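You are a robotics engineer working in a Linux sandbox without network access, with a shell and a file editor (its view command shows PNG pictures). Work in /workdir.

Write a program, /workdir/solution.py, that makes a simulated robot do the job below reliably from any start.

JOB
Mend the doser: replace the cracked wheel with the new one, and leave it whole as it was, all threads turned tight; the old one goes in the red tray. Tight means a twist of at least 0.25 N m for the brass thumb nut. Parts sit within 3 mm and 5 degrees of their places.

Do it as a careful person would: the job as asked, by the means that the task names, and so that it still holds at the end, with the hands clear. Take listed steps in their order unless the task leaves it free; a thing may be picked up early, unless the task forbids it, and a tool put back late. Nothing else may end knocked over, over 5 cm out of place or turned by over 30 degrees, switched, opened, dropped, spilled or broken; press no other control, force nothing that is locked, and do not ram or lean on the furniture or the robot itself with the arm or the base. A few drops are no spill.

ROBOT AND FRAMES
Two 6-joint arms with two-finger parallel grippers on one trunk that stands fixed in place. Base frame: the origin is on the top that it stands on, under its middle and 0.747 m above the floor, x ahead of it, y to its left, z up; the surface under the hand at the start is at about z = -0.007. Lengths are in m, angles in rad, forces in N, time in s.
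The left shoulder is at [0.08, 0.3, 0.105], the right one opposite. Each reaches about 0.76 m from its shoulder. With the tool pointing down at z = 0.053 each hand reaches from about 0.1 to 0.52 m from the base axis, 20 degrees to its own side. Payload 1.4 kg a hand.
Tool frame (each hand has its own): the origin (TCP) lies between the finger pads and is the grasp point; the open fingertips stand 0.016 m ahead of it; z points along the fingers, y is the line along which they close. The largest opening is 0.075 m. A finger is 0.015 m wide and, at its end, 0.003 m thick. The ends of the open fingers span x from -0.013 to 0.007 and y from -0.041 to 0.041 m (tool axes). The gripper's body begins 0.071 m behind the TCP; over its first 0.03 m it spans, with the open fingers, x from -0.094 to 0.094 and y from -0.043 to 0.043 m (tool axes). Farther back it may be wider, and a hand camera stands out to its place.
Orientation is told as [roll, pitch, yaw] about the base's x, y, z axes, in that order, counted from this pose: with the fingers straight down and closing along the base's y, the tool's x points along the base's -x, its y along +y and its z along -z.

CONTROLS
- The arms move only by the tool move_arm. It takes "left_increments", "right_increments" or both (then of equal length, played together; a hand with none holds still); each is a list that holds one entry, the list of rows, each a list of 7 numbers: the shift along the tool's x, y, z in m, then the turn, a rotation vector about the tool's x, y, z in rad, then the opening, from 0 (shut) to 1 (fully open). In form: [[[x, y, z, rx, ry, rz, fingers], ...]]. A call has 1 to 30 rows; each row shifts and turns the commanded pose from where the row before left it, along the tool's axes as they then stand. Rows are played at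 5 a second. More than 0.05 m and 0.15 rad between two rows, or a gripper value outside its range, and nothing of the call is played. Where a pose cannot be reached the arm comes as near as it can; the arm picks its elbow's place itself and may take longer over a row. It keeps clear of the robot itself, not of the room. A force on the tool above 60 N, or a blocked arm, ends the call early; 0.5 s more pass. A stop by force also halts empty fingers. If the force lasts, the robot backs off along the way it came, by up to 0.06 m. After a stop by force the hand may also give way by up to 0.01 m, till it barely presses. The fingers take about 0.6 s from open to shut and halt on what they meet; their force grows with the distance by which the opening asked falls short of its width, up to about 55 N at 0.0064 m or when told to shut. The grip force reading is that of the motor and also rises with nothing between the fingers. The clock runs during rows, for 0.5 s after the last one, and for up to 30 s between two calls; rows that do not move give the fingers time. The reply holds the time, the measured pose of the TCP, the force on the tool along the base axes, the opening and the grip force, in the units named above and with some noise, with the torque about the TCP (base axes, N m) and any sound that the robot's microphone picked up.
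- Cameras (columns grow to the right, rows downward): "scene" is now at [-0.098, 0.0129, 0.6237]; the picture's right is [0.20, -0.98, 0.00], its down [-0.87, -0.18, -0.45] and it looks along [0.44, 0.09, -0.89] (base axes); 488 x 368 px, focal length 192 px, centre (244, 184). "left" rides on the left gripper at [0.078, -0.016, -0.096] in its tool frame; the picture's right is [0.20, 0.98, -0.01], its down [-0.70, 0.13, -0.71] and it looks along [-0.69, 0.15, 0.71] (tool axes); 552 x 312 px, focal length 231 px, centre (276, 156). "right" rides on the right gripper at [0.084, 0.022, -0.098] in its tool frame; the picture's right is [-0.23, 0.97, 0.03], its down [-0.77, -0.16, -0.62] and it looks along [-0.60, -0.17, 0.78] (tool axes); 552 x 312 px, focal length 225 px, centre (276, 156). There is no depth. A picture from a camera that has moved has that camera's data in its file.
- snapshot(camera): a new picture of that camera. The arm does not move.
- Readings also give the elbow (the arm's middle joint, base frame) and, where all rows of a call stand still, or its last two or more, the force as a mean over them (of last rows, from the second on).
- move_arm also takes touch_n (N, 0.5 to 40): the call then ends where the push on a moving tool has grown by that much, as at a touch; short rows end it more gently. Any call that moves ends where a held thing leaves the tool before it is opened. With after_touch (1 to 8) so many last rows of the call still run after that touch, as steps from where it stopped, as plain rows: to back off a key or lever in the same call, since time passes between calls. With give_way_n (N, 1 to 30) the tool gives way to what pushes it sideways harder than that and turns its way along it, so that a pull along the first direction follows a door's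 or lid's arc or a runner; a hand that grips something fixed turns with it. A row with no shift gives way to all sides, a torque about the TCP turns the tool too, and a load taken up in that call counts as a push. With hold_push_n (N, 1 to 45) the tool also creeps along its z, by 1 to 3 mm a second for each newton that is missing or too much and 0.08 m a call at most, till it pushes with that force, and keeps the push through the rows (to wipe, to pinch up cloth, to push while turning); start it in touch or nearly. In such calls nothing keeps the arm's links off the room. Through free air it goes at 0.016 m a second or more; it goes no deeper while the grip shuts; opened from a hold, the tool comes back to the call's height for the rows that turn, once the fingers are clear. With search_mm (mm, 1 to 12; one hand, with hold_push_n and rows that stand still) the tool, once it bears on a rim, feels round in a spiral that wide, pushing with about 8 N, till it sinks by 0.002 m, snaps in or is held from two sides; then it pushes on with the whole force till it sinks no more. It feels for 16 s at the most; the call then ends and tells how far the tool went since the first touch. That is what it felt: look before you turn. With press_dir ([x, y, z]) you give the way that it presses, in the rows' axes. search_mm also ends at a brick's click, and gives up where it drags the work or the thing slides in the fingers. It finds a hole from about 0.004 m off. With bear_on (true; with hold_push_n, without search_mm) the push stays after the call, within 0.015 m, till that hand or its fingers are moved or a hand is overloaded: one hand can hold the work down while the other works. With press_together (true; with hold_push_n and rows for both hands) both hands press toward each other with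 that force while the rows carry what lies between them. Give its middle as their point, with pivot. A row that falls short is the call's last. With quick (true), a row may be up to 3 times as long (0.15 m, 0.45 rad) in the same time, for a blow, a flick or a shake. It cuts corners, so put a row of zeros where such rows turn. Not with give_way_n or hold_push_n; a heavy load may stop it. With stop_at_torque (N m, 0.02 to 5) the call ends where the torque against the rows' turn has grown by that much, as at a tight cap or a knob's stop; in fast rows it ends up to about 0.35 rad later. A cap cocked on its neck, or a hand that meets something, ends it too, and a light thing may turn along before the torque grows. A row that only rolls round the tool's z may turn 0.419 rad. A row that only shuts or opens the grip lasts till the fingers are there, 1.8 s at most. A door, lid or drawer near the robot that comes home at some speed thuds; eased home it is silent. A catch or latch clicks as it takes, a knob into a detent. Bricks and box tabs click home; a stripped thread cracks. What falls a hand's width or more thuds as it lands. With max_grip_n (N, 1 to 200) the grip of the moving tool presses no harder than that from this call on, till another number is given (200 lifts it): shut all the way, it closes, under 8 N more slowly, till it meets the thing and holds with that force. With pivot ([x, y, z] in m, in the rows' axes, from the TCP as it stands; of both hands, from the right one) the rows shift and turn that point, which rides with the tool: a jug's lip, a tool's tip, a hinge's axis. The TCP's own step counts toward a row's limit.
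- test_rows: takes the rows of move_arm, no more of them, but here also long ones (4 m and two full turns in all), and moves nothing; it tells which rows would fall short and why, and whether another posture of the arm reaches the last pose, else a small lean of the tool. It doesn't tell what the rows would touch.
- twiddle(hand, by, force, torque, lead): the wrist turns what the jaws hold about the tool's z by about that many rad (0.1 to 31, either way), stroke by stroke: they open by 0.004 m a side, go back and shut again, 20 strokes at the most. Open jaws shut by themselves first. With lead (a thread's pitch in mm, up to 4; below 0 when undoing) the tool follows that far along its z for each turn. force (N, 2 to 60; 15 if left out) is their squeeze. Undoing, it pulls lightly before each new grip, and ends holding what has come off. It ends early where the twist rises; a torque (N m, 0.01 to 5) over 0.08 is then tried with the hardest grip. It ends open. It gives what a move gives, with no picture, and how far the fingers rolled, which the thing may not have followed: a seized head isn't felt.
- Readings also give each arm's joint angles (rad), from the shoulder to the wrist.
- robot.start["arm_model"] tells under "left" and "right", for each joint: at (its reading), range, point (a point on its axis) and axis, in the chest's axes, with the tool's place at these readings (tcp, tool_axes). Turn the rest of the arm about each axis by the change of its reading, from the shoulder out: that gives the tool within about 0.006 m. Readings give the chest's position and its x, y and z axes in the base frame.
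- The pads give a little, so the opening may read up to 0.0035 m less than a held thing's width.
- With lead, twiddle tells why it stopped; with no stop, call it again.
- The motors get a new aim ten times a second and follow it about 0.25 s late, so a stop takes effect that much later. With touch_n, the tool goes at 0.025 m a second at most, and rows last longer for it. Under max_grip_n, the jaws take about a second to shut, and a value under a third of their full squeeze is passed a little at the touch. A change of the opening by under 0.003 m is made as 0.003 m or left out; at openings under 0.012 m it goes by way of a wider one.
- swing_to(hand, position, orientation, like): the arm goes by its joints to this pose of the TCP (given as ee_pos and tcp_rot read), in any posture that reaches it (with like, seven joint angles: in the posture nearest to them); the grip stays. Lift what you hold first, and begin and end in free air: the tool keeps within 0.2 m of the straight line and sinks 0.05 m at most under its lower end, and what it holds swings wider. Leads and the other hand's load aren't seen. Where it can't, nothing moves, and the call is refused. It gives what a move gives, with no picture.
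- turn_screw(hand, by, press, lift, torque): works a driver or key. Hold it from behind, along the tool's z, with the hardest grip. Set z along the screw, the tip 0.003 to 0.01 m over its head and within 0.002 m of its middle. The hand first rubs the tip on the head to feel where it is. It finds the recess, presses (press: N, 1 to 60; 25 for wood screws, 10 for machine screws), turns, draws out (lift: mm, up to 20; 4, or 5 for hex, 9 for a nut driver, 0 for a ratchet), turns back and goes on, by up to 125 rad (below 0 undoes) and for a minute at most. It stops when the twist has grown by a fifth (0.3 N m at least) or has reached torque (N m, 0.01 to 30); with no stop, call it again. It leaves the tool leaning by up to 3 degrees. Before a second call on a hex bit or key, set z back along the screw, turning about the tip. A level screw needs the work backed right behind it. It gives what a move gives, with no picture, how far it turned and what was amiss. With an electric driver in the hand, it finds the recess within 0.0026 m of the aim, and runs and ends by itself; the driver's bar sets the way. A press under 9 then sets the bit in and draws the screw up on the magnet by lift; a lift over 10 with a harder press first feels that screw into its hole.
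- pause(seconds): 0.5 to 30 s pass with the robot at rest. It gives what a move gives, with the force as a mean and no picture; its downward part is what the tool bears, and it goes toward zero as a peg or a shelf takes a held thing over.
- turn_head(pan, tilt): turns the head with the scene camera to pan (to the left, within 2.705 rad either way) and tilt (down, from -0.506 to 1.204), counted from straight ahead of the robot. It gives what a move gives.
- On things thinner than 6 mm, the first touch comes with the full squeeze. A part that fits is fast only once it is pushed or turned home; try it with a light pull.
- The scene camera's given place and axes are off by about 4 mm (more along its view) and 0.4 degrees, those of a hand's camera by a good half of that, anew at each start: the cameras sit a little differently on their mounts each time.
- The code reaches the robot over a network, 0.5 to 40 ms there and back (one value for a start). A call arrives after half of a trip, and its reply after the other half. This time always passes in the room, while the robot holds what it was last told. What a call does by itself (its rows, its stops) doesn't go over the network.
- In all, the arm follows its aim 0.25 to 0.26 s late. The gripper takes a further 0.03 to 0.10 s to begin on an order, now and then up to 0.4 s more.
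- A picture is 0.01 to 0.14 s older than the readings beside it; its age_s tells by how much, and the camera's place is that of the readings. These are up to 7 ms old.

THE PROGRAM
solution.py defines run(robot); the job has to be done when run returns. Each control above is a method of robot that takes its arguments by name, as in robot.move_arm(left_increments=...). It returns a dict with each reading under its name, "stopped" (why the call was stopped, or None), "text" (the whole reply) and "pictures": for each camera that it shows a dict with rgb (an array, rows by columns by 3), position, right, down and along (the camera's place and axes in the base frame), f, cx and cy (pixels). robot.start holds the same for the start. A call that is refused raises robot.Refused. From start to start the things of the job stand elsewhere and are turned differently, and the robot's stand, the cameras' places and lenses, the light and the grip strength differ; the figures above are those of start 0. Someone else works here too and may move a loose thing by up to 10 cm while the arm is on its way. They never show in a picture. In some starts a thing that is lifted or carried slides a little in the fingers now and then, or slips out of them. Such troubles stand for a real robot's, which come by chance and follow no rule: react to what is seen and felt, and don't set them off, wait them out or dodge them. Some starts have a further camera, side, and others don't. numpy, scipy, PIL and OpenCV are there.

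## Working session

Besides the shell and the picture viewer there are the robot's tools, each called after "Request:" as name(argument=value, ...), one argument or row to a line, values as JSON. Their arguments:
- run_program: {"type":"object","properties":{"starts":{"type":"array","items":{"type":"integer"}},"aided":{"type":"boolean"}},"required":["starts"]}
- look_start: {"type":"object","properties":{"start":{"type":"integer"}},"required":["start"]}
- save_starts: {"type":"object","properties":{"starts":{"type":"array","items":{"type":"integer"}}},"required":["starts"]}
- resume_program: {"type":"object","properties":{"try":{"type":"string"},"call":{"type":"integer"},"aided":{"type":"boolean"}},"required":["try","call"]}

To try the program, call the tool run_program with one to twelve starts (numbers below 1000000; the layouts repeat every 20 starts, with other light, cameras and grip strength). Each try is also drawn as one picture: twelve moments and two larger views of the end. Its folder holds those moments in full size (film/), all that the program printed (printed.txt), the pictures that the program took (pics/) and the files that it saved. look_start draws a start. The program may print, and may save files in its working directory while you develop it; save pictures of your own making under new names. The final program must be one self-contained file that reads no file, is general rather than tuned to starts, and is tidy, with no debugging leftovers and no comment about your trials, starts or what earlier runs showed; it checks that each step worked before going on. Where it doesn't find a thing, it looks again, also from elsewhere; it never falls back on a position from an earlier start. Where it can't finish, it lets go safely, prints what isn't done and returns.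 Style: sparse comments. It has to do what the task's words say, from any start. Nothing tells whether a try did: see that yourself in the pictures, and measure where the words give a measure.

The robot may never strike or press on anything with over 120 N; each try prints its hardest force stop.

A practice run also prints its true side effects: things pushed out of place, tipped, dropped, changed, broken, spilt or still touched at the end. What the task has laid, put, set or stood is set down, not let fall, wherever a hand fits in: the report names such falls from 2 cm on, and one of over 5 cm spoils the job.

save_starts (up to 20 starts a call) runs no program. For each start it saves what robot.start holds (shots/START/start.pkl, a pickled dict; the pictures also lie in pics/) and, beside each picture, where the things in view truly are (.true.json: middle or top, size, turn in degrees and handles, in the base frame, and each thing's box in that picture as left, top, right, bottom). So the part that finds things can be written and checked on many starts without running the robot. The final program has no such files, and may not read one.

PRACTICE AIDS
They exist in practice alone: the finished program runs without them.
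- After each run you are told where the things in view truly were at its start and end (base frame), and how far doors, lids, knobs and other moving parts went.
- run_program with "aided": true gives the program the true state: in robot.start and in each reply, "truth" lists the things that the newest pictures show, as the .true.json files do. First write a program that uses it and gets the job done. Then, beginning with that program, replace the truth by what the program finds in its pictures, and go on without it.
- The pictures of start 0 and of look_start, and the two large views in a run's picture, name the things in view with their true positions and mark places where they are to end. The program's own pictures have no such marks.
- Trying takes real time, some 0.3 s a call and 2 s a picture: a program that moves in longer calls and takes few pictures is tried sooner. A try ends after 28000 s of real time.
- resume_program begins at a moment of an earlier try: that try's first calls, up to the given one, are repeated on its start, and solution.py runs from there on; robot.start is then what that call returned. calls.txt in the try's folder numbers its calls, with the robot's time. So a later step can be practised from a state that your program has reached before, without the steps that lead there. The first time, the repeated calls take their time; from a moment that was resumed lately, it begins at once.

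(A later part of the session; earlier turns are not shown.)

```bash
cd /workdir; cat src/g_job.py
```

```text
# ---------------------------------------------------------------- the job

class Job:
    """While a part is held, grip is the hand's pose in the part's frame, and grasp what it was at first."""
    ROLL, LEAD = 1.8, 1.0 / (2 * np.pi)

    def __init__(self, robot):
        self.arms = [Arm(robot, side) for side in ("left", "right")]
        self.scene, self.arm, self.troubles = Scene(self.arms), None, (Failed, robot.Refused)
        self.held = self.grasp = self.grip = None

    # looking

    def lookout(self, bearing, out, height, roll):
        place = self.arm.chain.base * [1, 1, 0] + out * direction(bearing) + UP * (self.scene.table + height)
        return self.arm.reach(tool_pose(place, bearing - roll * np.sign(self.arm.chain.base[1])))

    def look_down(self, point, roll):
        out = np.clip(norm((point - self.arm.chain.base)[:2]), 0.19, 0.42)
        way = self.way_to(self.lookout(self.arm.bearing(point), out, 0.165, roll), 50 * MM)
        if way:
            self.arm.swing(*way, opening=50 * MM)
        return self.arm.look()

    def perch(self, arm, bearing, roll, pitch):
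        bearing, roll = np.sign(arm.chain.base[1]) * np.array([bearing, roll])
        place = arm.chain.base * [1, 1, 0] + 0.2 * direction(bearing) + 0.2 * UP
        return arm.reach(tool_pose(place, bearing, pitch) @ pose(turn=UP * roll))

    def find_doser(self):
        scene, views = self.scene, []
        doser = Thing("doser", scene.assembly(), "orange", (HOPPER_X, 117.6, 19), 2 * np.pi)
        for arm in self.arms:
            arm.swing(arm.reach(tool_pose([*arm.hand()[:2, 3], 0.19], arm.bearing(arm.hand()[:3, 3]), 0.4)))
        for bearing, pitch in ((0, 0.33), (-0.6, 0.6), (0, 0.7), (-0.3, 0.33)):
            fresh = [] if views else [arm.first_view for arm in self.arms]
            for arm in self.arms:
                for roll in (1.6, 0.55, -0.55, -1.6):
                    arm.swing(self.perch(arm, bearing, roll, pitch), opening=15 * MM)
                    fresh.append(arm.look())
                if not views:
                    arm.find_mount([view for view in fresh if view.arm is arm])
            views += fresh
            found = [fit for view in fresh for fit in scene.search(view, doser, (0.3, 0), 0.6)
                     if fit.support > 0.52 and fit.score > 120]
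            note("found", *found)
            if found:
                best = max(found, key=lambda fit: fit.score)
                scene.learn(best)
                for view in views:
                    if view is not best.view:
                        self.see_doser(view.place())
                return views
        raise Failed("the doser is not in sight")

    def see_doser(self, view, without=None):
        others = [(self.held.shape * self.scene.unit, view.hand @ inv(self.grip))] if self.held else []
        seen = self.scene.sight_doser(view, others, without)
        note("doser", seen, self.scene.doser)
        if seen and not self.held:
            in_camera = inv(view.T) @ seen.T
            self.scene.learn(seen)
            seen.T = view.place().T @ in_camera
        return seen

    def use(self, arm):
        """Changes over to this arm, which first takes its bearings on the doser."""
        if arm is self.arm:
            return []
        if self.arm:
            self.travel(self.arm.rest)
        self.arm, views, sightings = arm, [], 0
        for y, roll in ((0, -1.6), (0.06, -0.8), (-0.06, -0.3), (-0.06, 0.8), (0.06, 1.2), (0, 1.6)):
            views.append(self.look_down(apply(self.scene.doser, (0, y, 0)), roll))
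            sightings += self.see_doser(views[-1]) is not None
        if sightings < 2:
            raise Failed("the doser is not where it seemed to be")
        return views

    def survey(self):
        scene, views = self.scene, self.find_doser()
        near, far = scene.nearest_first()
        for arm in self.arms:
            # An arm rests off to its own side, unless that is toward the wall behind the doser.
            arm.rest = min((self.perch(arm, bearing, 1.6, 0.33) for bearing in (0, 0.6)),
                           key=lambda q: apply(inv(scene.doser), arm.hand(q)[:3, 3])[0])
        far.swing(far.rest)
        views = [view.place() for view in views + self.use(near)]
        missing = [thing for thing in (scene.tray, scene.new) if not self.spot(thing, views)]
        scene.map_table(views)
        for thing in missing:
            self.hunt(thing)
        # The cover needs the most room, so its place is kept free.
        places = Planner(scene, near, scene.cover).spare_places(tool_pose(scene.cover.handle * scene.unit, 0))
        scene.cover.T = places[0] if places else None

    def spot(self, thing, views, reach=0.6):
        """Looks for a thing on the table in these pictures."""
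        scene, shape = self.scene, thing.shape * self.scene.size(thing)
        middle = (scene.doser if thing.T is None else thing.T)[:3, 3]
        twins = [other.T for other in scene.lying(thing) if other.shape is thing.shape]

        def is_credible(fit):
            place = apply(inv(scene.doser), fit.T[:3, 3])
            return (fit.support > thing.proof and fit.count > len(fit.view.visible(shape, fit.T, whole=True)[0]) / 2
                    and place[0] < 0.3 and norm(place) < 0.6 and all(norm(gap(fit.T, T)[:2]) > 0.015 for T in twins))

        found = [fit for view in views for fit in scene.search(view, thing, middle, reach, 3, scene.standing(thing))]
        note("spot " + thing.name, *found)
        found = list(filter(is_credible, found))
        if found:
            T = max(found, key=lambda fit: fit.score + 20 * (fit.view.arm is self.arm)).T
            thing.T = self.on_table(T if thing.period else nudged(thing.T, gap(thing.T, T)[:3]))
        return bool(found)

    def on_table(self, T):
        return pose([*T[:2, 3], self.scene.table], UP * heading(T[:3, 0]))

    def hunt(self, thing, needed=True):
        """Looks for a thing from one lookout after another, each time where it is likeliest to show."""
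        scene, arm, load = self.scene, self.arm, self.load()
        middle = (scene.doser if thing.T is None else thing.T)[:3, 3]
        cells = level_grid(middle, 0.5, 0.025, scene.table).reshape(-1, 3)
        odds = (np.linalg.norm(cells - middle, axis=1) + (1 if thing.T is None else 0.05)) ** -3
        rim = circle(0, 0, 0, thing.radius * scene.size(thing), 6)[:, None, :3]
        width = arm.width if load else 15 * MM
        view, body, clearance, sights = arm.preview(width, load), self.body(), scene.obstacles(arm), []
        for out, bearing, roll in product((0.2, 0.3, 0.4), np.linspace(-1.5, 1.5, 11), (0, 1.5, -1.5)):
            q = self.lookout(bearing, out, 0.15, roll)
            if clearance(apply(arm.hand(q), body)) > ROOMY:
                view.T = arm.hand(q) @ arm.mount
                hidden = scene.assembly().hides(*[apply(inv(scene.doser), p) / scene.unit for p in (cells, view.T[:3, 3])])
                near = np.clip(2 - np.linalg.norm(cells - view.T[:3, 3], axis=1) / 0.3, 0, 1)
                sights.append((q, view.shows(cells + rim).mean(axis=0) ** 3 * near * ~hidden))
        for _ in range(min(12, len(sights))):
            q, shown = sights.pop(int(np.argmax([shown @ odds for _, shown in sights])))
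            way = self.way_to(q)
            if way:
                arm.swing(*way, opening=None if load else width)
                view, odds = arm.look().place(load), odds * (1 - 0.9 * shown)
                if self.spot(thing, [view]):
                    return scene.map_table([view])
        if needed:
            raise Failed(f"the {thing.name} is not in sight")

    def see_held(self, view):
        """Finds how the part sits between the fingers."""
        part, guess, fits = self.held, view.hand @ inv(self.grasp), []
        axes = np.kron(np.eye(2), view.hand[:3, :3])
        for slack in (1, 4):
            spread = axes @ np.diag([1.5 * MM * slack, 0.3 * MM, 0.7 * MM * slack, 0.008, 0.02 * slack, 0.001])
            spread = joined(shifted(spread, view.hand[:3, 3], guess[:3, 3]), self.spin(part, guess, 0.02 * slack))
            fits.append(locate(view, part.shape * self.scene.unit, guess, spread))
        seen = fits[1] if fits[1].support > fits[0].support + 0.05 else fits[0]
        note("held", *fits, seen, guess)
        if seen.support < 0.3 or not self.has(part):
            raise Failed(f"the {part.name} is not to be seen in the hand")
        self.grip = inv(seen.T) @ view.hand
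        return seen.T

    def spin(self, part, T, angle):
        return shifted(loose(yaw=angle * (part.period > 0)), apply(T, part.handle * self.scene.unit), T[:3, 3])

    def is_seated(self, part, slack=2.5 * MM):
        """Looks, also from elsewhere, whether a part sits in its place."""
        scene, (x, z, radius) = self.scene, part.patch * self.scene.unit
        for roll in (None, -1, 1):
            view = self.look_down(scene.seat(part)[:3, 3], roll) if roll else self.arm.look()
            doser = scene.sight_doser(view)
            seat, spread = scene.seat(part, doser and doser.T), loose(0.4 * MM, slack, 0.02, 0.05 * bool(part.period))
            seen = locate(view, part.shape * scene.unit, seat, spread, scene.standing(part))
            tint = tinted(view, part.tint, apply(seen.T, circle(x, 0, z, 0.45 * radius, 12)[:, :3])).mean()
            miss = gap(seat, seen.T)
            note("off seat", doser, seen, seat, tint / 1000)
            if seen.support > 0.45 and tint > 0.3 and norm(miss[:3]) < slack and norm(miss[3:]) < 0.07:
                return True
        return False

    # moving

    def load(self):
        return [apply(inv(self.grip), self.held.shape.marks[:, :3] * self.scene.unit)] if self.held else []

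    def body(self, opening=0.0):
        points = self.arm.body(max(self.arm.width, opening))
        if self.held:
            underside = self.held.shape.marks[:, :3] * [1, 1, 0] * self.scene.unit
            points = np.vstack([points, apply(inv(self.grip), underside)])
        return points

    def way_to(self, goal, opening=None):
        return route(self.arm, goal, self.body(opening or 0), self.scene.obstacles(self.arm, floor=25 * MM))

    def travel(self, goal, opening=None):
        way = self.way_to(goal, opening)
        if not way:
            raise Failed("there is no clear way for the hand")
        self.arm.swing(*way, opening=opening)

    def settle(self, T, tolerance=0.7 * MM):
        before = 0.0
        for tries in range(7):
            self.arm.line(T)
            miss = gap(self.arm.hand(), T)
            note("settle", miss)
            if max(norm(miss[:2]) / tolerance, abs(miss[2]) / (1.2 * MM)) < 1 + 0.15 * tries ** 2:
                return
            if norm(miss[:3]) > 12 * MM or min(norm(miss[:3]), before) > 5 * MM:
                break
            before = norm(miss[:3])
        raise Failed("something is in the hand's way")

    def choose_grip(self, part, goals):
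        """A grip that suits one of the goals or, failing that, any grip."""
        T = self.scene.seat(part) if part.seated else part.T
        for aims, arm, wary in product((goals, ()), self.scene.nearest_first(), (True, False)):
            grip = Planner(self.scene, arm, part, wary).grip(T, aims)
            if grip is not None:
                self.use(arm)
                return grip
        raise Failed(f"the {part.name} cannot be reached")

    def opening(self, part):
        return part.width * self.scene.unit + 12 * MM

    def overlap(self, part):
        """How far the fingertips reach below the top of a part that they hold."""
        return (part.height - part.handle[2]) * self.scene.unit + TIP

    def has(self, part):
        return abs(self.arm.width + MM - part.width * self.scene.unit) < 3 * MM

    def close_on(self, part, T):
        self.arm.grip(0.0)
        note("closed", self.arm.width, gap(T @ self.grip, self.arm.hand()))
        if not self.has(part):
            self.arm.grip(self.opening(part))
            raise Failed(f"the fingers missed the {part.name}")
        grasp = inv(T) @ self.arm.hand()
        grasp[:3, 3] -= grasp[:3, 1] * (grasp[:3, 1] @ (grasp[:3, 3] - part.handle * self.scene.unit))
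        self.held, self.grasp, self.grip, part.T = part, grasp, grasp, None

    def take_at_seat(self, part, grip):
        """Shuts the fingers on a part on the doser; gives the part's pose."""
        scene, arm = self.scene, self.arm
        self.travel(arm.reach(raised(scene.seat(part) @ grip, self.overlap(part) + 10 * MM)), self.opening(part))
        seen = self.see_doser(arm.look())
        T, self.grip = scene.seat(part, seen and seen.T), grip
        self.settle(T @ grip)
        self.close_on(part, T)
        return T

    def bear(self, T, rise, push):
        """Moves the hand along the upright through T while it pushes down with this force."""
        self.arm.line(raised(T, self.arm.hand()[2, 3] - T[2, 3] + rise), 4 * MM, free=False, push=push)

    def lift_off(self, part, T):
        arm, start, pull = self.arm, self.arm.hand(), 0
        clear = (T @ self.grip)[2, 3] + part.depth * self.scene.unit + 4 * MM
        while arm.hand()[2, 3] < clear:
            before = arm.hand()[2, 3]
            self.bear(start, np.clip(clear - before + 3 * MM, 6 * MM, 12 * MM), -pull)
            note("lift", pull, gap(start, arm.hand()), arm)
            pull += 5 * (arm.hand()[2, 3] < before + 3 * MM)
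            if pull > 40:
                raise Failed(f"the {part.name} does not come off")
        part.seated = False
        self.see_held(arm.look())

    def pick_up(self, part, goals):
        scene = self.scene
        for lenience in (0.9, 0.85, 0.75, 0.7, 0.6):
            grip, arm = self.choose_grip(part, goals), self.arm
            self.travel(arm.reach(raised(part.T @ grip, self.overlap(part) + 20 * MM)), self.opening(part) + 8 * MM)
            view = arm.look()
            spread = joined(scene.spread(view, part.T[:3, 3]), loose(2 * MM), self.spin(part, part.T, 0.03))
            seen = locate(view, part.shape * scene.unit, part.T, spread, scene.standing(part))
            note("lying", seen, part.T)
            if seen.support > lenience * part.proof:
                break
            if not self.spot(part, [view], 0.15):
                self.hunt(part)
        else:
            raise Failed(f"the {part.name} is not where it seemed to be")
        part.T, self.grip = self.on_table(seen.T), grip
        self.settle(seen.T @ grip)
        self.close_on(part, seen.T)
        arm.line(raised(arm.hand(), 15 * MM), 5 * MM)
        self.see_held(arm.look())

    def take(self, part, goals=()):
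        if part.seated and part in self.scene.nuts:
            self.unscrew(part)
        elif part.seated:
            self.lift_off(part, self.take_at_seat(part, self.choose_grip(part, goals)))
        elif part is not self.held:
            self.pick_up(part, goals)

    def fetch(self, part, goals):
        """Takes the part, anew if the grip suits none of the goals; gives the goal that suits best."""
        for _ in range(3):
            self.take(part, goals)
            cost, goal = Planner(self.scene, self.arm, part, False).best_of(goals, self.grip)
            note("cost", cost / 1000)
            if cost < np.inf and (part is self.scene.old or self.arm is self.scene.nearest_first()[0]):
                return goal
            self.lay_aside(goals)
        raise Failed(f"no grip on the {part.name} suits its place")

    def lay_aside(self, goals=()):
        planner = Planner(self.scene, self.arm, self.held)
        places = planner.spare_places(self.grip)
        self.set_down(sorted(places, key=lambda T: planner.grip(T, goals) is None) if goals else places)

    def lower(self, goal):
        """Lets the hand down to goal in short pushes; gives how far above it the hand stays."""
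        arm, left, stalls = self.arm, gap(goal, self.arm.hand())[2], 0
        while left > 0.5 * MM and stalls < 2:
            arm.line(raised(goal, max(left - (9 + 4 * stalls) * MM, -4 * MM)), 2 * MM, free=False)
            note("lower", gap(goal, arm.hand()), arm)
            before, left = left, gap(goal, arm.hand())[2]
            stalls = stalls + 1 if left > before - 1.5 * MM else 0
        return left

    def set_down(self, places):
        arm, part = self.arm, self.held
        for T in places:
            way = self.way_to(arm.reach(raised(T @ self.grip, 30 * MM)))
            if way:
                break
        else:
            raise Failed(f"there is no room to set the {part.name} down")
        arm.swing(*way)
        self.see_held(arm.look())
        if self.lower(raised(T @ self.grip, -6 * MM)) > 12 * MM:
            raise Failed(f"something lies under the {part.name}")
        note("down", gap(T @ self.grip, arm.hand()))
        part.T = self.on_table(arm.hand() @ inv(self.grip))
        self.release()

    def release(self):
        part, self.held = self.held, None
        self.arm.grip(self.opening(part))
        self.arm.line(raised(self.arm.hand(), self.overlap(part) + 12 * MM))

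    def hold_over_seat(self, part, goal, height):
        """Brings the held part to this height over its seat by sight; gives the seat as seen."""
        for tolerance in np.linspace(0.8, 2.5, 9) * MM:
            view = self.arm.look()
            T = self.see_held(view)
            seen = self.see_doser(view)
            seat = (seen.T if seen else self.scene.doser) @ goal
            miss = gap(T, raised(seat, height))
            note("over", miss)
            if norm(miss[:2]) < tolerance and abs(miss[2]) < 2.5 * MM and norm(miss[3:]) < 25 * tolerance:
                return seat
            self.settle(raised(seat, height) @ self.grip, 0.6 * MM)
        raise Failed(f"the {part.name} does not line up with its seat")

    def slide_on(self, part, period, entry, rest):
        """Lets a part down its pins from entry to rest (mm over its seat); gives the seat as seen."""
        T = self.fetch(part, turned(self.scene.seat(part), period))
        scene, arm, self.arm.heard = self.scene, self.arm, ""
        self.travel(arm.reach(raised(T @ self.grip, part.depth * scene.unit + 8 * MM)))
        height = entry * scene.unit + 3.5 * MM
        for radius, count in ((0, 1), (1.4 * MM, 6), (2.6 * MM, 10), (3.8 * MM, 14)):
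            seat = self.hold_over_seat(part, inv(scene.doser) @ T, height)
            for aside in circle(0, 0, 0, radius, count):
                hand = nudged(seat @ self.grip, aside[:3])
                if radius:
                    self.settle(raised(hand, height), MM)
                if self.lower(hand) < rest * scene.unit:
                    part.seated = True
                    return seat
                arm.line(raised(hand, height + 2 * MM), 4 * MM)
        raise Failed(f"the {part.name} does not go on")

    def press_home(self, knob, seat):
        """Presses on the knob with the shut fingertips until it snaps in."""
        arm, hand = self.arm, seat @ self.grip
        hand = nudged(hand, apply(seat, UP * knob.height * self.scene.unit) - apply(hand, (5.5 * MM, 0, TIP)))
        arm.grip(0.0)
        self.settle(raised(hand, 4 * MM))
        self.lower(raised(hand, -2 * MM))
        for push in range(14, 57, 7):
            self.bear(hand, 0, push)
            note("pushed", push, gap(hand, arm.hand()), arm)
            if "snap" in arm.heard or arm.stopped:
                break
        self.bear(hand, 0, push / 2)
        arm.line(raised(hand, 15 * MM), 4 * MM)
        arm.grip(self.opening(knob))

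    # threads

    def roll(self, hand):
        """How far the hand is turned clockwise from looking straight away from its arm's foot."""
        return wrap(self.arm.bearing(hand[:3, 3]) - heading(-hand[:3, 0]))

    def rolled(self, T, roll):
        """The hand's pose at this roll, with the nut that it grips at T."""
        return T @ pose(turn=UP * (self.roll(T @ self.grip) - roll)) @ self.grip

    def turn(self, T, roll, lead=0.0, **options):
        """Rolls the hand about the nut at T, following a thread's lead; gives the nut's new place."""
        start, T = self.roll(self.arm.hand()), pose(T[:3, 3])
        angles = np.linspace(0, roll - start, int(abs(roll - start) / 0.38) + 2)[1:]
        places = [raised(T, -angle * lead * self.scene.unit) for angle in angles]
        self.arm.follow([self.rolled(place, start + angle) for place, angle in zip(places, angles)], **options)
        return raised(T, (start - self.roll(self.arm.hand())) * lead * self.scene.unit)

    def take_nut(self, nut, roll):
        self.use(self.scene.nearest_first()[0])
        seat = self.scene.seat(nut)
        yaw = self.arm.bearing(seat[:3, 3]) - roll - heading(seat[:3, 0])
        return self.take_at_seat(nut, tool_pose(nut.handle * self.scene.unit, yaw))

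    def regrip(self, nut, T, roll):
        self.held, self.grip = None, tool_pose(nut.handle * self.scene.unit, 0)
        self.arm.grip(self.opening(nut))
        T = self.turn(T, roll)
        self.settle(self.rolled(T, roll), 1.0 * MM)
        self.close_on(nut, T)

    def on_thread(self):
        """Tries the held nut with a light pull."""
        before = self.arm.hand()
        self.arm.line(raised(before, 10 * MM), 4 * MM, free=False)
        note("pulled", gap(before, self.arm.hand())[:3], self.arm)
        return self.arm.hand()[2, 3] < before[2, 3] + 5 * MM

    def unscrew(self, nut):
        seat = T = self.take_nut(nut, self.ROLL)
        for _ in range(30):
            T = raised(self.turn(raised(T, MM), -self.ROLL, self.LEAD, free=False), -MM)
            if not self.on_thread():
                return self.lift_off(nut, seat)
            T[2, 3] = min(T[2, 3], seat[2, 3] + 8 * MM)
            self.regrip(nut, T, self.ROLL)
        raise Failed(f"the {nut.name} does not come off")

    def tighten(self, nut, T):
        """Turns on in small steps; tells whether the nut has borne well over the twist asked for."""
        self.regrip(nut, T, -self.ROLL)
        last, twists = 0.0, []
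        for angle in np.arange(0.08, 1.25, 0.08):
            self.turn(T, angle - self.ROLL, free=False)
            twist = self.arm.twist()
            last, twists = twist, np.r_[twists, (last + twist) / 2]
            note("twist", twist, gap(T @ self.grip, self.arm.hand())[:3], self.arm)
            if twists[-1] > 0.46:
                break
        return twists.max() > 0.34

    # steps

    def take_off(self, part):
        if part.seated or part is self.held:
            self.take(part)
            self.lay_aside()

    def discard(self, part):
        tray = self.scene.tray
        if not self.is_in_tray(part):
            self.take(part, turned(raised(tray.T, 3 * MM), 0))
            self.hunt(tray)
            self.set_down([self.fetch(part, turned(raised(tray.T, 3 * MM), 0))])
            self.hunt(tray)
            self.hunt(part)
        note("in tray", gap(tray.T, part.T))
        if not self.is_in_tray(part):
            raise Failed(f"the {part.name} is not in the tray")

    def is_in_tray(self, part):
        return part.T is not None and np.abs(apply(inv(self.scene.tray.T), part.T[:3, 3])).max() < 0.04

    def put_on(self, part):
        scene = self.scene
        entry = STUD_TOP - part.seat[2] if part is scene.cover else part.depth
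        seat = self.slide_on(part, part.period or 2 * np.pi, entry, 7 if part is scene.knob else 2)
        self.release()
        if part is scene.knob and "snap" not in self.arm.heard:
            self.press_home(part, seat)
        if not self.is_seated(part):
            raise Failed(f"the {part.name} does not sit in its place")

    def screw_on(self, nut):
        seat = self.take_nut(nut, -self.ROLL) if nut.seated else self.slide_on(nut, 0, nut.depth, nut.depth - 6)
        T = raised(seat, gap(seat @ self.grip, self.arm.hand())[2])
        for _ in range(30):
            self.regrip(nut, T, -self.ROLL)
            T = raised(self.turn(raised(T, -2 * MM), self.ROLL, self.LEAD, free=False, stop_at_torque=0.2), 2 * MM)
            T[2, 3] = max(T[2, 3], seat[2, 3])
            note("turned", gap(T @ self.grip, self.arm.hand())[:3], T[2, 3] - seat[2, 3], self.arm)
            if self.arm.stopped and T[2, 3] < seat[2, 3] + 3 * MM and self.tighten(nut, T):
                self.release()
                if self.is_seated(nut):
                    return
                break
        raise Failed(f"the {nut.name} does not get tight in its place")

    def steps(self):
        scene = self.scene
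        return [*[("take off", self.take_off, part) for part in (scene.knob, *scene.nuts, scene.cover)],
                ("discard", self.discard, scene.old),
                *[("put on", self.put_on, part) for part in (scene.new, scene.cover)],
                *[("screw tight", self.screw_on, nut) for nut in scene.nuts],
                ("put on", self.put_on, scene.knob)]

    # mishaps

    def attempt(self, step, part):
        for tries in range(5):
            try:
                if tries:
                    self.recover()
                return step(part)
            except self.troubles as trouble:
                note("TROUBLE", traceback.format_exc())
                print(f"Trouble: {trouble}.")
                self.arm.bad_postures.append(self.arm.q)
        raise Failed(f"five tries with the {part.name} came to nothing")

    def recover(self):
        """Gets the hand free and looks where things now are."""
        arm, part = self.arm, self.held
        if part and part.seated:
            self.release()
        arm.line(raised(arm.hand(), 30 * MM), 5 * MM, free=False)
        if self.held and not self.has(part):
            self.held, T = None, self.on_table(arm.hand() @ inv(self.grip))
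            part.seated = norm(gap(T, self.scene.seat(part))[:2]) < 0.05 and self.is_seated(part, 10 * MM)
            part.T = None if part.seated else T
        for thing in self.scene.lying():
            self.hunt(thing, needed=False)

    def withdraw(self):
        """Sets down what is still held and takes the hand away from the work."""
        if self.held and not self.held.seated:
            try:
                self.lay_aside()
            except self.troubles:
                self.lower(raised(self.arm.hand(), self.scene.table - self.arm.hand()[2, 3]))
        if self.held:
            self.release()
        if self.arm:
            self.travel(self.arm.rest)


def run(robot):
    job = Job(robot)
    steps = job.steps()
    try:
        job.survey()
        while steps:
            job.attempt(*steps[0][1:])
            steps.pop(0)
    except job.troubles as trouble:
        print(f"Stopped: {trouble}.")
    try:
        job.withdraw()
    except job.troubles as trouble:
        print(f"The hand is not clear: {trouble}.")
    left = "; ".join(f"{words} the {part.name}" for words, _, part in steps)
    print(f"Not done: {left}." if steps else "The doser is mended.")
```

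```bash
cd /workdir; cat src/a_base.py src/d_arm.py src/f_plan.py
```

```text
"""Replaces the doser's cracked wheel, guided by the hand cameras."""
import copy
from collections import namedtuple
from itertools import product

import cv2
import numpy as np
from scipy import ndimage
from scipy.linalg import block_diag
from scipy.spatial.transform import Rotation

MM = 1e-3
UP = np.array([0.0, 0.0, 1.0])
Record = namedtuple("Record", "arm q seen unit weight")


class Failed(Exception):
    """A step that could not be done."""


# ---------------------------------------------------------------- poses

def rot(v):
    angle = np.sqrt(v[0] ** 2 + v[1] ** 2 + v[2] ** 2)
    if angle < 1e-12:
        return np.eye(3)
    x, y, z = np.asarray(v) / angle
    k = np.array([[0, -z, y], [z, 0, -x], [-y, x, 0]])
    return np.eye(3) + np.sin(angle) * k + (1 - np.cos(angle)) * k @ k


def rotvec(R):
    v = np.array([R[2, 1] - R[1, 2], R[0, 2] - R[2, 0], R[1, 0] - R[0, 1]]) / 2
    sin, cos = np.linalg.norm(v), (np.trace(R) - 1) / 2
    if cos < -0.9:
        return Rotation.from_matrix(R).as_rotvec()
    return v * (np.arctan2(sin, cos) / sin) if sin > 1e-9 else v


def pose(p=(0, 0, 0), turn=(0, 0, 0)):
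    T = np.eye(4)
    T[:3, :3], T[:3, 3] = rot(turn), p
    return T


def inv(T):
    out = np.eye(4)
    out[:3, :3], out[:3, 3] = T[:3, :3].T, -T[:3, 3] @ T[:3, :3]
    return out


def apply(T, points):
    return np.asarray(points) @ T[:3, :3].T + T[:3, 3]


def nudged(T, shift=(0, 0, 0), turn=(0, 0, 0)):
    """T shifted, and turned about its own origin, both in the outer axes."""
    out = T.copy()
    out[:3, :3] = rot(turn) @ T[:3, :3]
    out[:3, 3] += shift
    return out


def raised(T, dz):
    return nudged(T, UP * dz)


def gap(A, B):
    """The shift and turn that nudge A onto B."""
    return np.r_[B[:3, 3] - A[:3, 3], rotvec(B[:3, :3] @ A[:3, :3].T)]


def between(A, B, share):
    d = gap(A, B) * share
    return nudged(A, d[:3], d[3:])


def heading(v):
    return np.arctan2(v[1], v[0])


def direction(angle):
    return np.array([np.cos(angle), np.sin(angle), 0.0])


def wrap(angle, period=2 * np.pi):
    return (angle + period / 2) % period - period / 2


def norm(v):
    return float(np.linalg.norm(v))


def slant(T):
    return float(np.arccos(np.clip(T[2, 2], -1, 1)))


def tool_pose(p, yaw, pitch=0.0):
    """Fingers down, the camera looking along yaw; pitch swings the fingertips forward."""
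    T = pose(p, UP * yaw) @ pose(turn=(0, -pitch, 0))
    return T @ np.diag([-1.0, 1, -1, 1])


def jacobian(f, x, step=1e-6):
    y = f(x)
    return y, np.stack([(f(x + step * e) - y) / step for e in np.eye(len(x))], axis=1)


class Chain:
    """Kinematics of one arm."""
    JOINTS = [0, 1, 3, 4, 5, 6]

    def __init__(self, start, side):
        model, chest = start["arm_model"][side], np.array(start["chest position"])
        self.at = np.array(model["at"])[self.JOINTS]
        self.low, self.high = np.array(model["range"])[self.JOINTS].T
        self.points = np.array(model["point"])[self.JOINTS] + chest
        axes = np.array(model["axis"])[self.JOINTS]
        self.axes = axes / np.linalg.norm(axes, axis=1, keepdims=True)
        turn = Rotation.from_matrix(np.array(model["tool_axes"]).T).as_rotvec()
        self.tool = pose(np.array(model["tcp"]) + chest, turn)
        self.base = self.points[0]
        self.cross = np.array([np.cross(np.eye(3), a) for a in self.axes])
        self.square = self.cross @ self.cross

    def links(self, q):
        d = (q - self.at)[:, None, None]
        steps = np.tile(np.eye(4), (6, 1, 1))
        steps[:, :3, :3] += np.sin(d) * self.cross + (1 - np.cos(d)) * self.square
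        steps[:, :3, 3] = self.points - (steps[:, :3, :3] @ self.points[:, :, None])[:, :, 0]
        for i in range(1, 6):
            steps[i] = steps[i - 1] @ steps[i]
        return steps

    def fk(self, q):
        return self.links(q)[5] @ self.tool

    def motion(self, q):
        """The tool's pose and its rate of change with each joint."""
        links = self.links(q)
        T = links[5] @ self.tool
        axes = (links[:, :3, :3] @ self.axes[:, :, None])[:, :, 0]
        points = (links[:, :3, :3] @ self.points[:, :, None])[:, :, 0] + links[:, :3, 3]
        return T, np.vstack([np.cross(axes, T[:3, 3] - points).T, axes.T])

    def ik(self, T, q):
        for _ in range(25):
            now, J = self.motion(q)
            error = gap(now, T)
            if np.abs(error).max() < 1e-5:
                return q
            step = np.linalg.solve(J.T @ J + 1e-6 * np.eye(6), J.T @ error)
            q = q + step * min(1.0, 0.6 / np.abs(step).max())
        return None


# ---------------------------------------------------------------- arms

def shifted(twists, start, end):
    """Twists about the point start, told about the point end."""
    return np.vstack([twists[:3] + np.cross(twists[3:].T, end - start).T, twists[3:]])


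def eased(count):
    t = np.arange(1, count + 1) / count
    return t * t * (3 - 2 * t)


class Arm:
    """One arm with its camera, and a model of how far the hand is from its readings.

    errors: six joint offsets, three sags, the foot's shift and tilt, the hand's shift and turn.
    """
    BAND = np.array([6.5, 11, 9, 8.5, 8.5, 7.5]) * MM
    STIFFNESS = np.array([80, 80, 80, 10, 10, 10])
    PLAY = np.array([1.8, 0.5, 0, 1.1, 1.4, 0.7]) * MM
    USUAL = np.array([3, 4, -3, 0, 0, 0, -15, 0, 0, 1.5, 0, -3, 0, -15, -0.9, 0, -0.3, 0, 0, 0]) * MM
    SPREAD = np.diag([10, 12, 12, 55, 35, 45, 25, 25, 25, 3, 3, 3, 5, 7, 0.7, 0.6, 0.7, 3, 3, 3]) * MM
    SPREAD[[9, 11], 3] = np.array([0.21, -0.07]) * SPREAD[3, 3]

    def __init__(self, robot, side):
        self.robot, self.side, self.chain = robot, side, Chain(robot.start, side)
        self.errors, self.gain, self.q, self.heard = self.USUAL, np.ones(6), self.chain.at, ""
        self.read(robot.start, np.zeros(6))
        self.opening, self.command, self.stopped = self.width, self.q, None
        self.rest, self.bad_postures = self.q, []
        picture = robot.start["pictures"].get(side) or robot.snapshot(camera=side)["pictures"][side]
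        axes = np.array([picture["right"], picture["down"], picture["along"]]).T
        self.mount = inv(self.told) @ pose(picture["position"], Rotation.from_matrix(axes).as_rotvec())
        self.first_view = HandView(picture, self)

    def call(self, control, **arguments):
        reply = getattr(self.robot, control)(**arguments)
        self.heard += "".join(line for line in reply["text"].splitlines() if line.startswith("heard"))
        return reply

    def read(self, reply, ways):
        def get(name):
            return np.array(reply[f"{self.side}_{name}"], float)

        turn = Rotation.from_euler("xyz", get("tcp_rot")).as_rotvec()
        self.told = pose(get("ee_pos"), turn) @ np.diag([-1.0, 1, -1, 1])
        coarse = get("joint angles")[Chain.JOINTS]
        motors = self.chain.ik(self.told, coarse)
        motors = coarse if motors is None else motors
        self.q = np.clip(self.q - 10 * ways, motors - self.PLAY, motors + self.PLAY)
        self.width, self.force, self.torque = float(get("gripper_width")), get("force"), get("wrist_torque")

    def frames(self):
        e = self.errors
        return pose(e[9:12], [e[12], e[13], 0]), pose(e[14:17], e[17:])

    def bend(self, q):
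        return self.errors[:6] + np.r_[0, self.errors[6:9] * self.chain.motion(q)[1][2, 1:4], 0, 0]

    def hand(self, q=None):
        q = self.q if q is None else q
        foot, tool = self.frames()
        return foot @ self.chain.fk(q + self.bend(q)) @ tool

    def hand_rates(self, q):
        """How the hand's pose changes with each of the errors."""
        T, J = self.chain.motion(q + self.errors[:6])
        foot = shifted(np.eye(6), np.zeros(3), T[:3, 3])[:, :5]
        return np.c_[J, J[:, 1:4] * J[2, 1:4], foot, np.kron(np.eye(2), T[:3, :3])]

    def bearing(self, p):
        return heading(p[:2] - self.chain.base[:2])

    def margin(self, q):
        """How far the joints are from their ends, and the camera from folding onto the forearm."""
        if q is None:
            return -1.0
        return min(*(q - self.chain.low), *(self.chain.high - q), 1.51 + 0.12 * abs(q[5]) - q[3] - self.errors[3])

    def joints(self, T, seed=None):
        """The joint angles that bring the hand to T, or None."""
        if seed is None:
            bearing = self.bearing(T[:3, 3])
            seed = np.array([bearing, 0.2, 1.4, 1.4, np.pi / 2, wrap(heading(-T[:3, 0]) - bearing)])
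            seed[[0, 5]] *= np.sign(self.chain.axes[[0, 5], 2])
        foot, tool = self.frames()
        q = self.chain.ik(inv(foot) @ T @ inv(tool), seed)
        if q is not None:
            q = q - self.bend(q - self.errors[:6])
        return q if self.margin(q) > 0.025 else None

    def reach(self, T, seed=None):
        """Joint angles for T, with the hand leaning outward as far as it has to."""
        axis = np.cross(direction(self.bearing(T[:3, 3])), UP)
        for lean in np.linspace(0, 1.05, 29) ** 1.4:
            q = self.joints(nudged(T, turn=axis * lean), seed)
            if q is not None:
                return q
        raise Failed(f"the {self.side} arm cannot reach {T[:3, 3].round(2)}")

    def play(self, path, openings=None, free=True, push=0.0, **options):
        """Follows joint angles. Each command leads by what friction and a downward push hold back."""
        openings = np.broadcast_to(self.opening if openings is None else openings, len(path))
        q, ways, rows, T = self.q, np.zeros(6), [], self.chain.fk(self.command)
        for goal, opening in zip(path, openings):
            moves = (np.abs(goal - q) > 0.9 * MM) | (ways * (goal - q) > 0)
            ways, q = np.where(moves, np.sign(goal - q), ways), np.where(moves, goal, q)
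            command = q + ways * self.BAND - push * self.chain.motion(q)[1][2] / self.STIFFNESS
            command = np.clip(command, self.chain.low + 0.01, self.chain.high - 0.01)
            step = inv(T) @ self.chain.fk(command)
            T = T @ step
            rows.append([*step[:3, 3], *rotvec(step[:3, :3]), np.clip(opening / WIDEST, 0, 1)])
        for batch in np.array_split(np.round(rows, 7), 1 + (len(rows) - 1) // 30):
            if (np.linalg.norm(batch[:, :6].reshape(-1, 2, 3), axis=2) > [0.049, 0.148]).any():
                options["quick"] = True
            reply = self.call("move_arm", **{f"{self.side}_increments": [batch.tolist()]}, **options)
            self.stopped = reply["stopped"] or ("out of reach" if "out of reach" in reply["text"] else None)
            if self.stopped:
                break
        self.read(reply, ways)
        self.opening, self.command = openings[-1], self.q if self.stopped else command
        if self.stopped:
            self.gain = np.ones(6)
            if free or "left the tool" in self.stopped:
                raise Failed(f"the {self.side} arm was stopped: {self.stopped}")
        elif free:
            # The robot does not tell its commanded pose; where the free arm comes to rest does.
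            command = command + self.gain * (self.q - q) * np.abs(ways)
            self.command = np.clip(command, self.q - 2 * self.BAND, self.q + 2 * self.BAND)
            self.gain = np.maximum(self.gain / (1 + self.gain * np.abs(ways)), 0.25)

    def swing(self, *goals, opening=None):
        """Moves through joint angles, easing in and out."""
        knots = np.array([self.q, *goals])
        steps = [max(norm(gap(self.hand(a), self.hand(b))[:3]) / 0.035, np.abs(a - b)[[0, 4, 5]].sum() / 0.24,
                     np.abs(a - b).max() / 0.2, 1e-3) for a, b in zip(knots, knots[1:])]
        ends = np.cumsum([0, *steps])
        times = eased(int(ends[-1]) + 2) * ends[-1]
        self.play(np.array([np.interp(times, ends, angles) for angles in knots.T]).T, opening)

    def follow(self, poses, openings=None, **options):
        path = [self.q]
        for T in poses:
            path.append(self.reach(T, path[-1]))
        self.play(path[1:], openings, **options)

    def line(self, goal, pace=10 * MM, opening=None, **options):
        start = self.hand()
        d = gap(start, goal)
        count = int(max(norm(d[:3]) / pace, norm(d[3:]) / 0.09)) + 1
        self.follow([between(start, goal, share) for share in eased(count)], opening, **options)

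    def grip(self, opening):
        self.play([self.q, self.q], [self.opening, opening], free=opening > 0)

    def twist(self):
        self.read(self.call("pause", seconds=0.5), np.zeros(6))
        return self.torque[2]

    def body(self, width):
        """Points all over the hand and its camera, in the tool's axes."""
        camera = apply(self.mount, [(x, y, z) for x in (-0.026, 0.026) for y in (-0.026, 0.026) for z in (-0.034, 0.004)])
        shares = np.linspace(0, 1, 7)[:, None, None, None]
        points = np.vstack([(hull * shares + hull[:, None] * (1 - shares)).reshape(-1, 3)
                            for hull in hand_hulls(width) + [camera]])
        cells = points // np.where(points[:, 2:] > -0.02, 4 * MM, 12 * MM)
        return points[np.unique(np.c_[cells, points[:, 2] > -0.02], axis=0, return_index=True)[1]]

    def look(self):
        return HandView(self.call("snapshot", camera=self.side)["pictures"][self.side], self)

    def preview(self, width, load=()):
        """A view for trying out what the camera would see with this opening and load."""
        view = copy.copy(self.first_view)
        view.width_read = width
        return view.place(load)

    def find_mount(self, views):
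        """Places the camera on its bracket by where the fingers appear."""
        shifts = np.stack(np.meshgrid(*[np.arange(-9, 10) * MM] * 3), -1).reshape(-1, 3)
        nominal, scores, outlines = self.mount, 0, []
        for view in views:
            view.T = nominal
            view.blank_out([])
            outlines.append(finger_shape(view.width_read, nominal[:3, 3]).outline(nominal[:3, 3]))
            uv = view.project(outlines[-1][0] - shifts[:, None])
            scores = scores + view.edginess(uv, view.normals(*outlines[-1])[1]).sum(axis=1)
        prior = np.diag(np.repeat([2.5 * MM, 0.003], 3) ** -2.0)
        x = np.r_[shifts[scores.argmax()], 0, 0, 0]
        for reach in (6, 4, 3, 2, 2, 2):
            H, b = prior.copy(), -prior @ x
            for view, (points, tangents) in zip(views, outlines):
                view.T = nudged(nominal, x[:3], x[3:])
                uv, normals = view.normals(points, tangents)
                offsets, found = view.edges_near(uv, normals, reach)
                weights = found * view.shows(points) / (1 + (5 * offsets / reach) ** 2)
                J = -view.rates(points, normals, view.T[:3, 3])
                H, b = H + J.T * weights @ J, b + J.T * weights @ offsets
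            x = x + np.linalg.solve(H, b)
        self.mount = nudged(nominal, x[:3], x[3:])
        for view in views:
            view.place()


class HandView(View):
    def __init__(self, picture, arm):
        super().__init__(picture, None)
        self.arm, self.q, self.width_read = arm, arm.q, arm.width
        self.place()

    def place(self, load=()):
        self.hand = self.arm.hand(self.q)
        self.T = self.hand @ self.arm.mount
        self.blank_out([apply(self.hand, hull) for hull in [*hand_hulls(self.width_read), *load]])
        return self


# ---------------------------------------------------------------- planning

ROOMY = 15 * MM


def turned(T, period):
    """T and the poses that do as well for a thing that repeats every period."""
    return [T @ pose(turn=UP * yaw) for yaw in np.arange(0, 2 * np.pi - 0.01, period or np.pi / 9)]


class Planner:
    """Chooses how one arm holds one part and where it lays it aside, if wary with room to spare."""

    def __init__(self, scene, arm, part, wary=True):
        self.scene, self.arm, self.part = scene, arm, part
        self.least = (2 * MM, ROOMY + 3 * MM, 0.05) if wary else (-2 * MM, 8 * MM, 0)
        self.opening = part.width * scene.unit + 12 * MM
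        self.body, self.clearance = arm.body(self.opening), scene.obstacles(arm, part)
        self.view, self.doser = arm.preview(part.width * scene.unit), scene.assembly(part) * scene.unit

    def cost(self, T, grip):
        """How awkward it is to bring the part straight down to T, or up from it."""
        arm, hand, seated = self.arm, T @ grip, T[2, 3] > self.scene.table + 0.03
        lift = self.part.depth * self.scene.unit + 6 * MM if seated else 35 * MM
        low = arm.joints(hand)
        high = None if low is None else arm.joints(raised(hand, lift), low)
        if high is None:
            return np.inf
        points = apply(hand, self.body)
        points[:, 2] = np.maximum(points[:, 2], hand[2, 3] - 4 * MM)
        room, room_above = self.clearance(points), self.clearance(points[self.body[:, 2] < -0.06])
        margin = min(arm.margin(low), arm.margin(high))
        if np.less((room, room_above, margin), self.least).any():
            return np.inf
        cost = 0.15 * abs(low[5]) + np.clip([2 - room / 0.005, 1 - room_above / 0.04, 1 - margin / 0.15], 0, 2).sum()
        cost += sum(2 * np.exp(-norm(low - q) ** 2 / 0.3) for q in arm.bad_postures)
        if seated:
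            self.view.T = raised(hand, lift) @ arm.mount
            held = [(self.part.shape * self.scene.unit, raised(T, lift))]
            cost += 150 / (len(self.view.visible(self.doser, self.scene.doser, held)[0]) + 1)
        return cost

    def best_of(self, goals, grip):
        costs = [self.cost(T, grip) for T in goals]
        return min(costs), goals[int(np.argmin(costs))]

    def grip(self, T, goals=()):
        """The hand's pose on the part at T from where it can be brought to one of the goals, or None."""
        best = np.inf, None
        for pitch in (0, 0.15, -0.15, 0.3, -0.3, 0.45, 0.6, 0.75):
            leaning = abs(pitch) * (4 if self.part in self.scene.nuts else 2)
            if leaning > best[0]:
                break
            grips = [tool_pose(self.part.handle * self.scene.unit, yaw, pitch) for yaw in np.arange(24) * np.pi / 12]
            costs = [leaning + self.cost(T, grip) for grip in grips]
            for k in np.argsort(costs):
                if costs[k] < best[0]:
                    cost = costs[k] + (self.best_of(goals, grips[k])[0] if goals else 0)
                    best = (cost, grips[k]) if cost < best[0] else best
        return best[1]

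    def spare_places(self, grip):
        """Poses on bare table, well apart from other things, the best first."""
        scene, room = self.scene, self.scene.room
        for thing in [*scene.parts, scene.tray]:
            if thing is not self.part and thing.T is not None:
                room = np.minimum(room, scene.distances(thing.T[:3, 3]) - thing.radius * scene.size(thing))
        room = room - self.part.radius * scene.unit
        out = np.maximum(*[scene.distances(arm.chain.base) for arm in (self.arm, scene.nearest_first()[0])])
        worth = 25 * np.minimum(room, 0.06) - 100 * (out - 0.27) ** 2 - 2 * scene.distances(scene.doser[:3, 3])
        worth -= 8 * apply(inv(scene.doser), scene.ground)[..., 0].clip(0)
        worth[(room < 8 * MM) | (out > 0.55) | (scene.ground[..., 0] < 0.03)] = -np.inf
        found = []
        while worth.max() > -np.inf and len(found) < 6:
            cell = np.unravel_index(worth.argmax(), worth.shape)
            cost, T = self.best_of(turned(pose([*scene.ground[cell][:2], scene.table]), 0), grip)
            if cost < np.inf:
                found.append((cost - worth[cell], T))
            worth[scene.distances(scene.ground[cell]) < 0.03] = -np.inf
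        return [T for _, T in sorted(found, key=lambda entry: entry[0])]


def route(arm, goal, body, clearance):
    """Joint angles that lead up, across and down to goal, no higher than the body needs; or None."""
    def room(q):
        return clearance(apply(arm.hand(q), body))

    def column(q):
        T, rungs = arm.hand(q), [q]
        for lift in np.arange(0.012, 0.3 - T[2, 3], 0.012):
            try:
                rungs.append(arm.reach(raised(T, lift), rungs[-1]))
            except Failed:
                break
        return rungs

    def drawn_in(q, out):
        T = arm.hand(q)
        spoke = (T[:3, 3] - arm.chain.base) * [1, 1, 0]
        return arm.joints(nudged(T, spoke * min(out / norm(spoke) - 1, 0)), q)

    def crossings(a, b):
        yield [a, b]
        for out in (0.28, 0.22, 0.17):
            knots = [drawn_in(a + share * (b - a), out) for share in (0.2, 0.8)]
            if all(q is not None for q in knots):
                yield [a, *knots, b]

    def is_clear(a, b):
        count = int(np.abs(a - b) @ [0.5, 0.3, 0.3, 0.2, 0.2, 0.15] / 0.012) + 2
        return all(room(q) >= need for q in np.linspace(a, b, count))

    up, down = column(arm.q), column(goal)
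    need = min(ROOMY, max(map(room, up)), max(map(room, down)))
    i, j = [next(k for k, q in enumerate(side) if room(q) >= need) for side in (up, down)]
    while True:
        for knots in crossings(up[i], down[j]):
            if all(map(is_clear, knots, knots[1:])):
                return up[1:i] + knots + down[:j][::-1]
        if i + 1 < len(up) and (j + 1 == len(down) or arm.hand(up[i])[2, 3] < arm.hand(down[j])[2, 3]):
            i += 1
        elif j + 1 < len(down):
            j += 1
        else:
            return None
```

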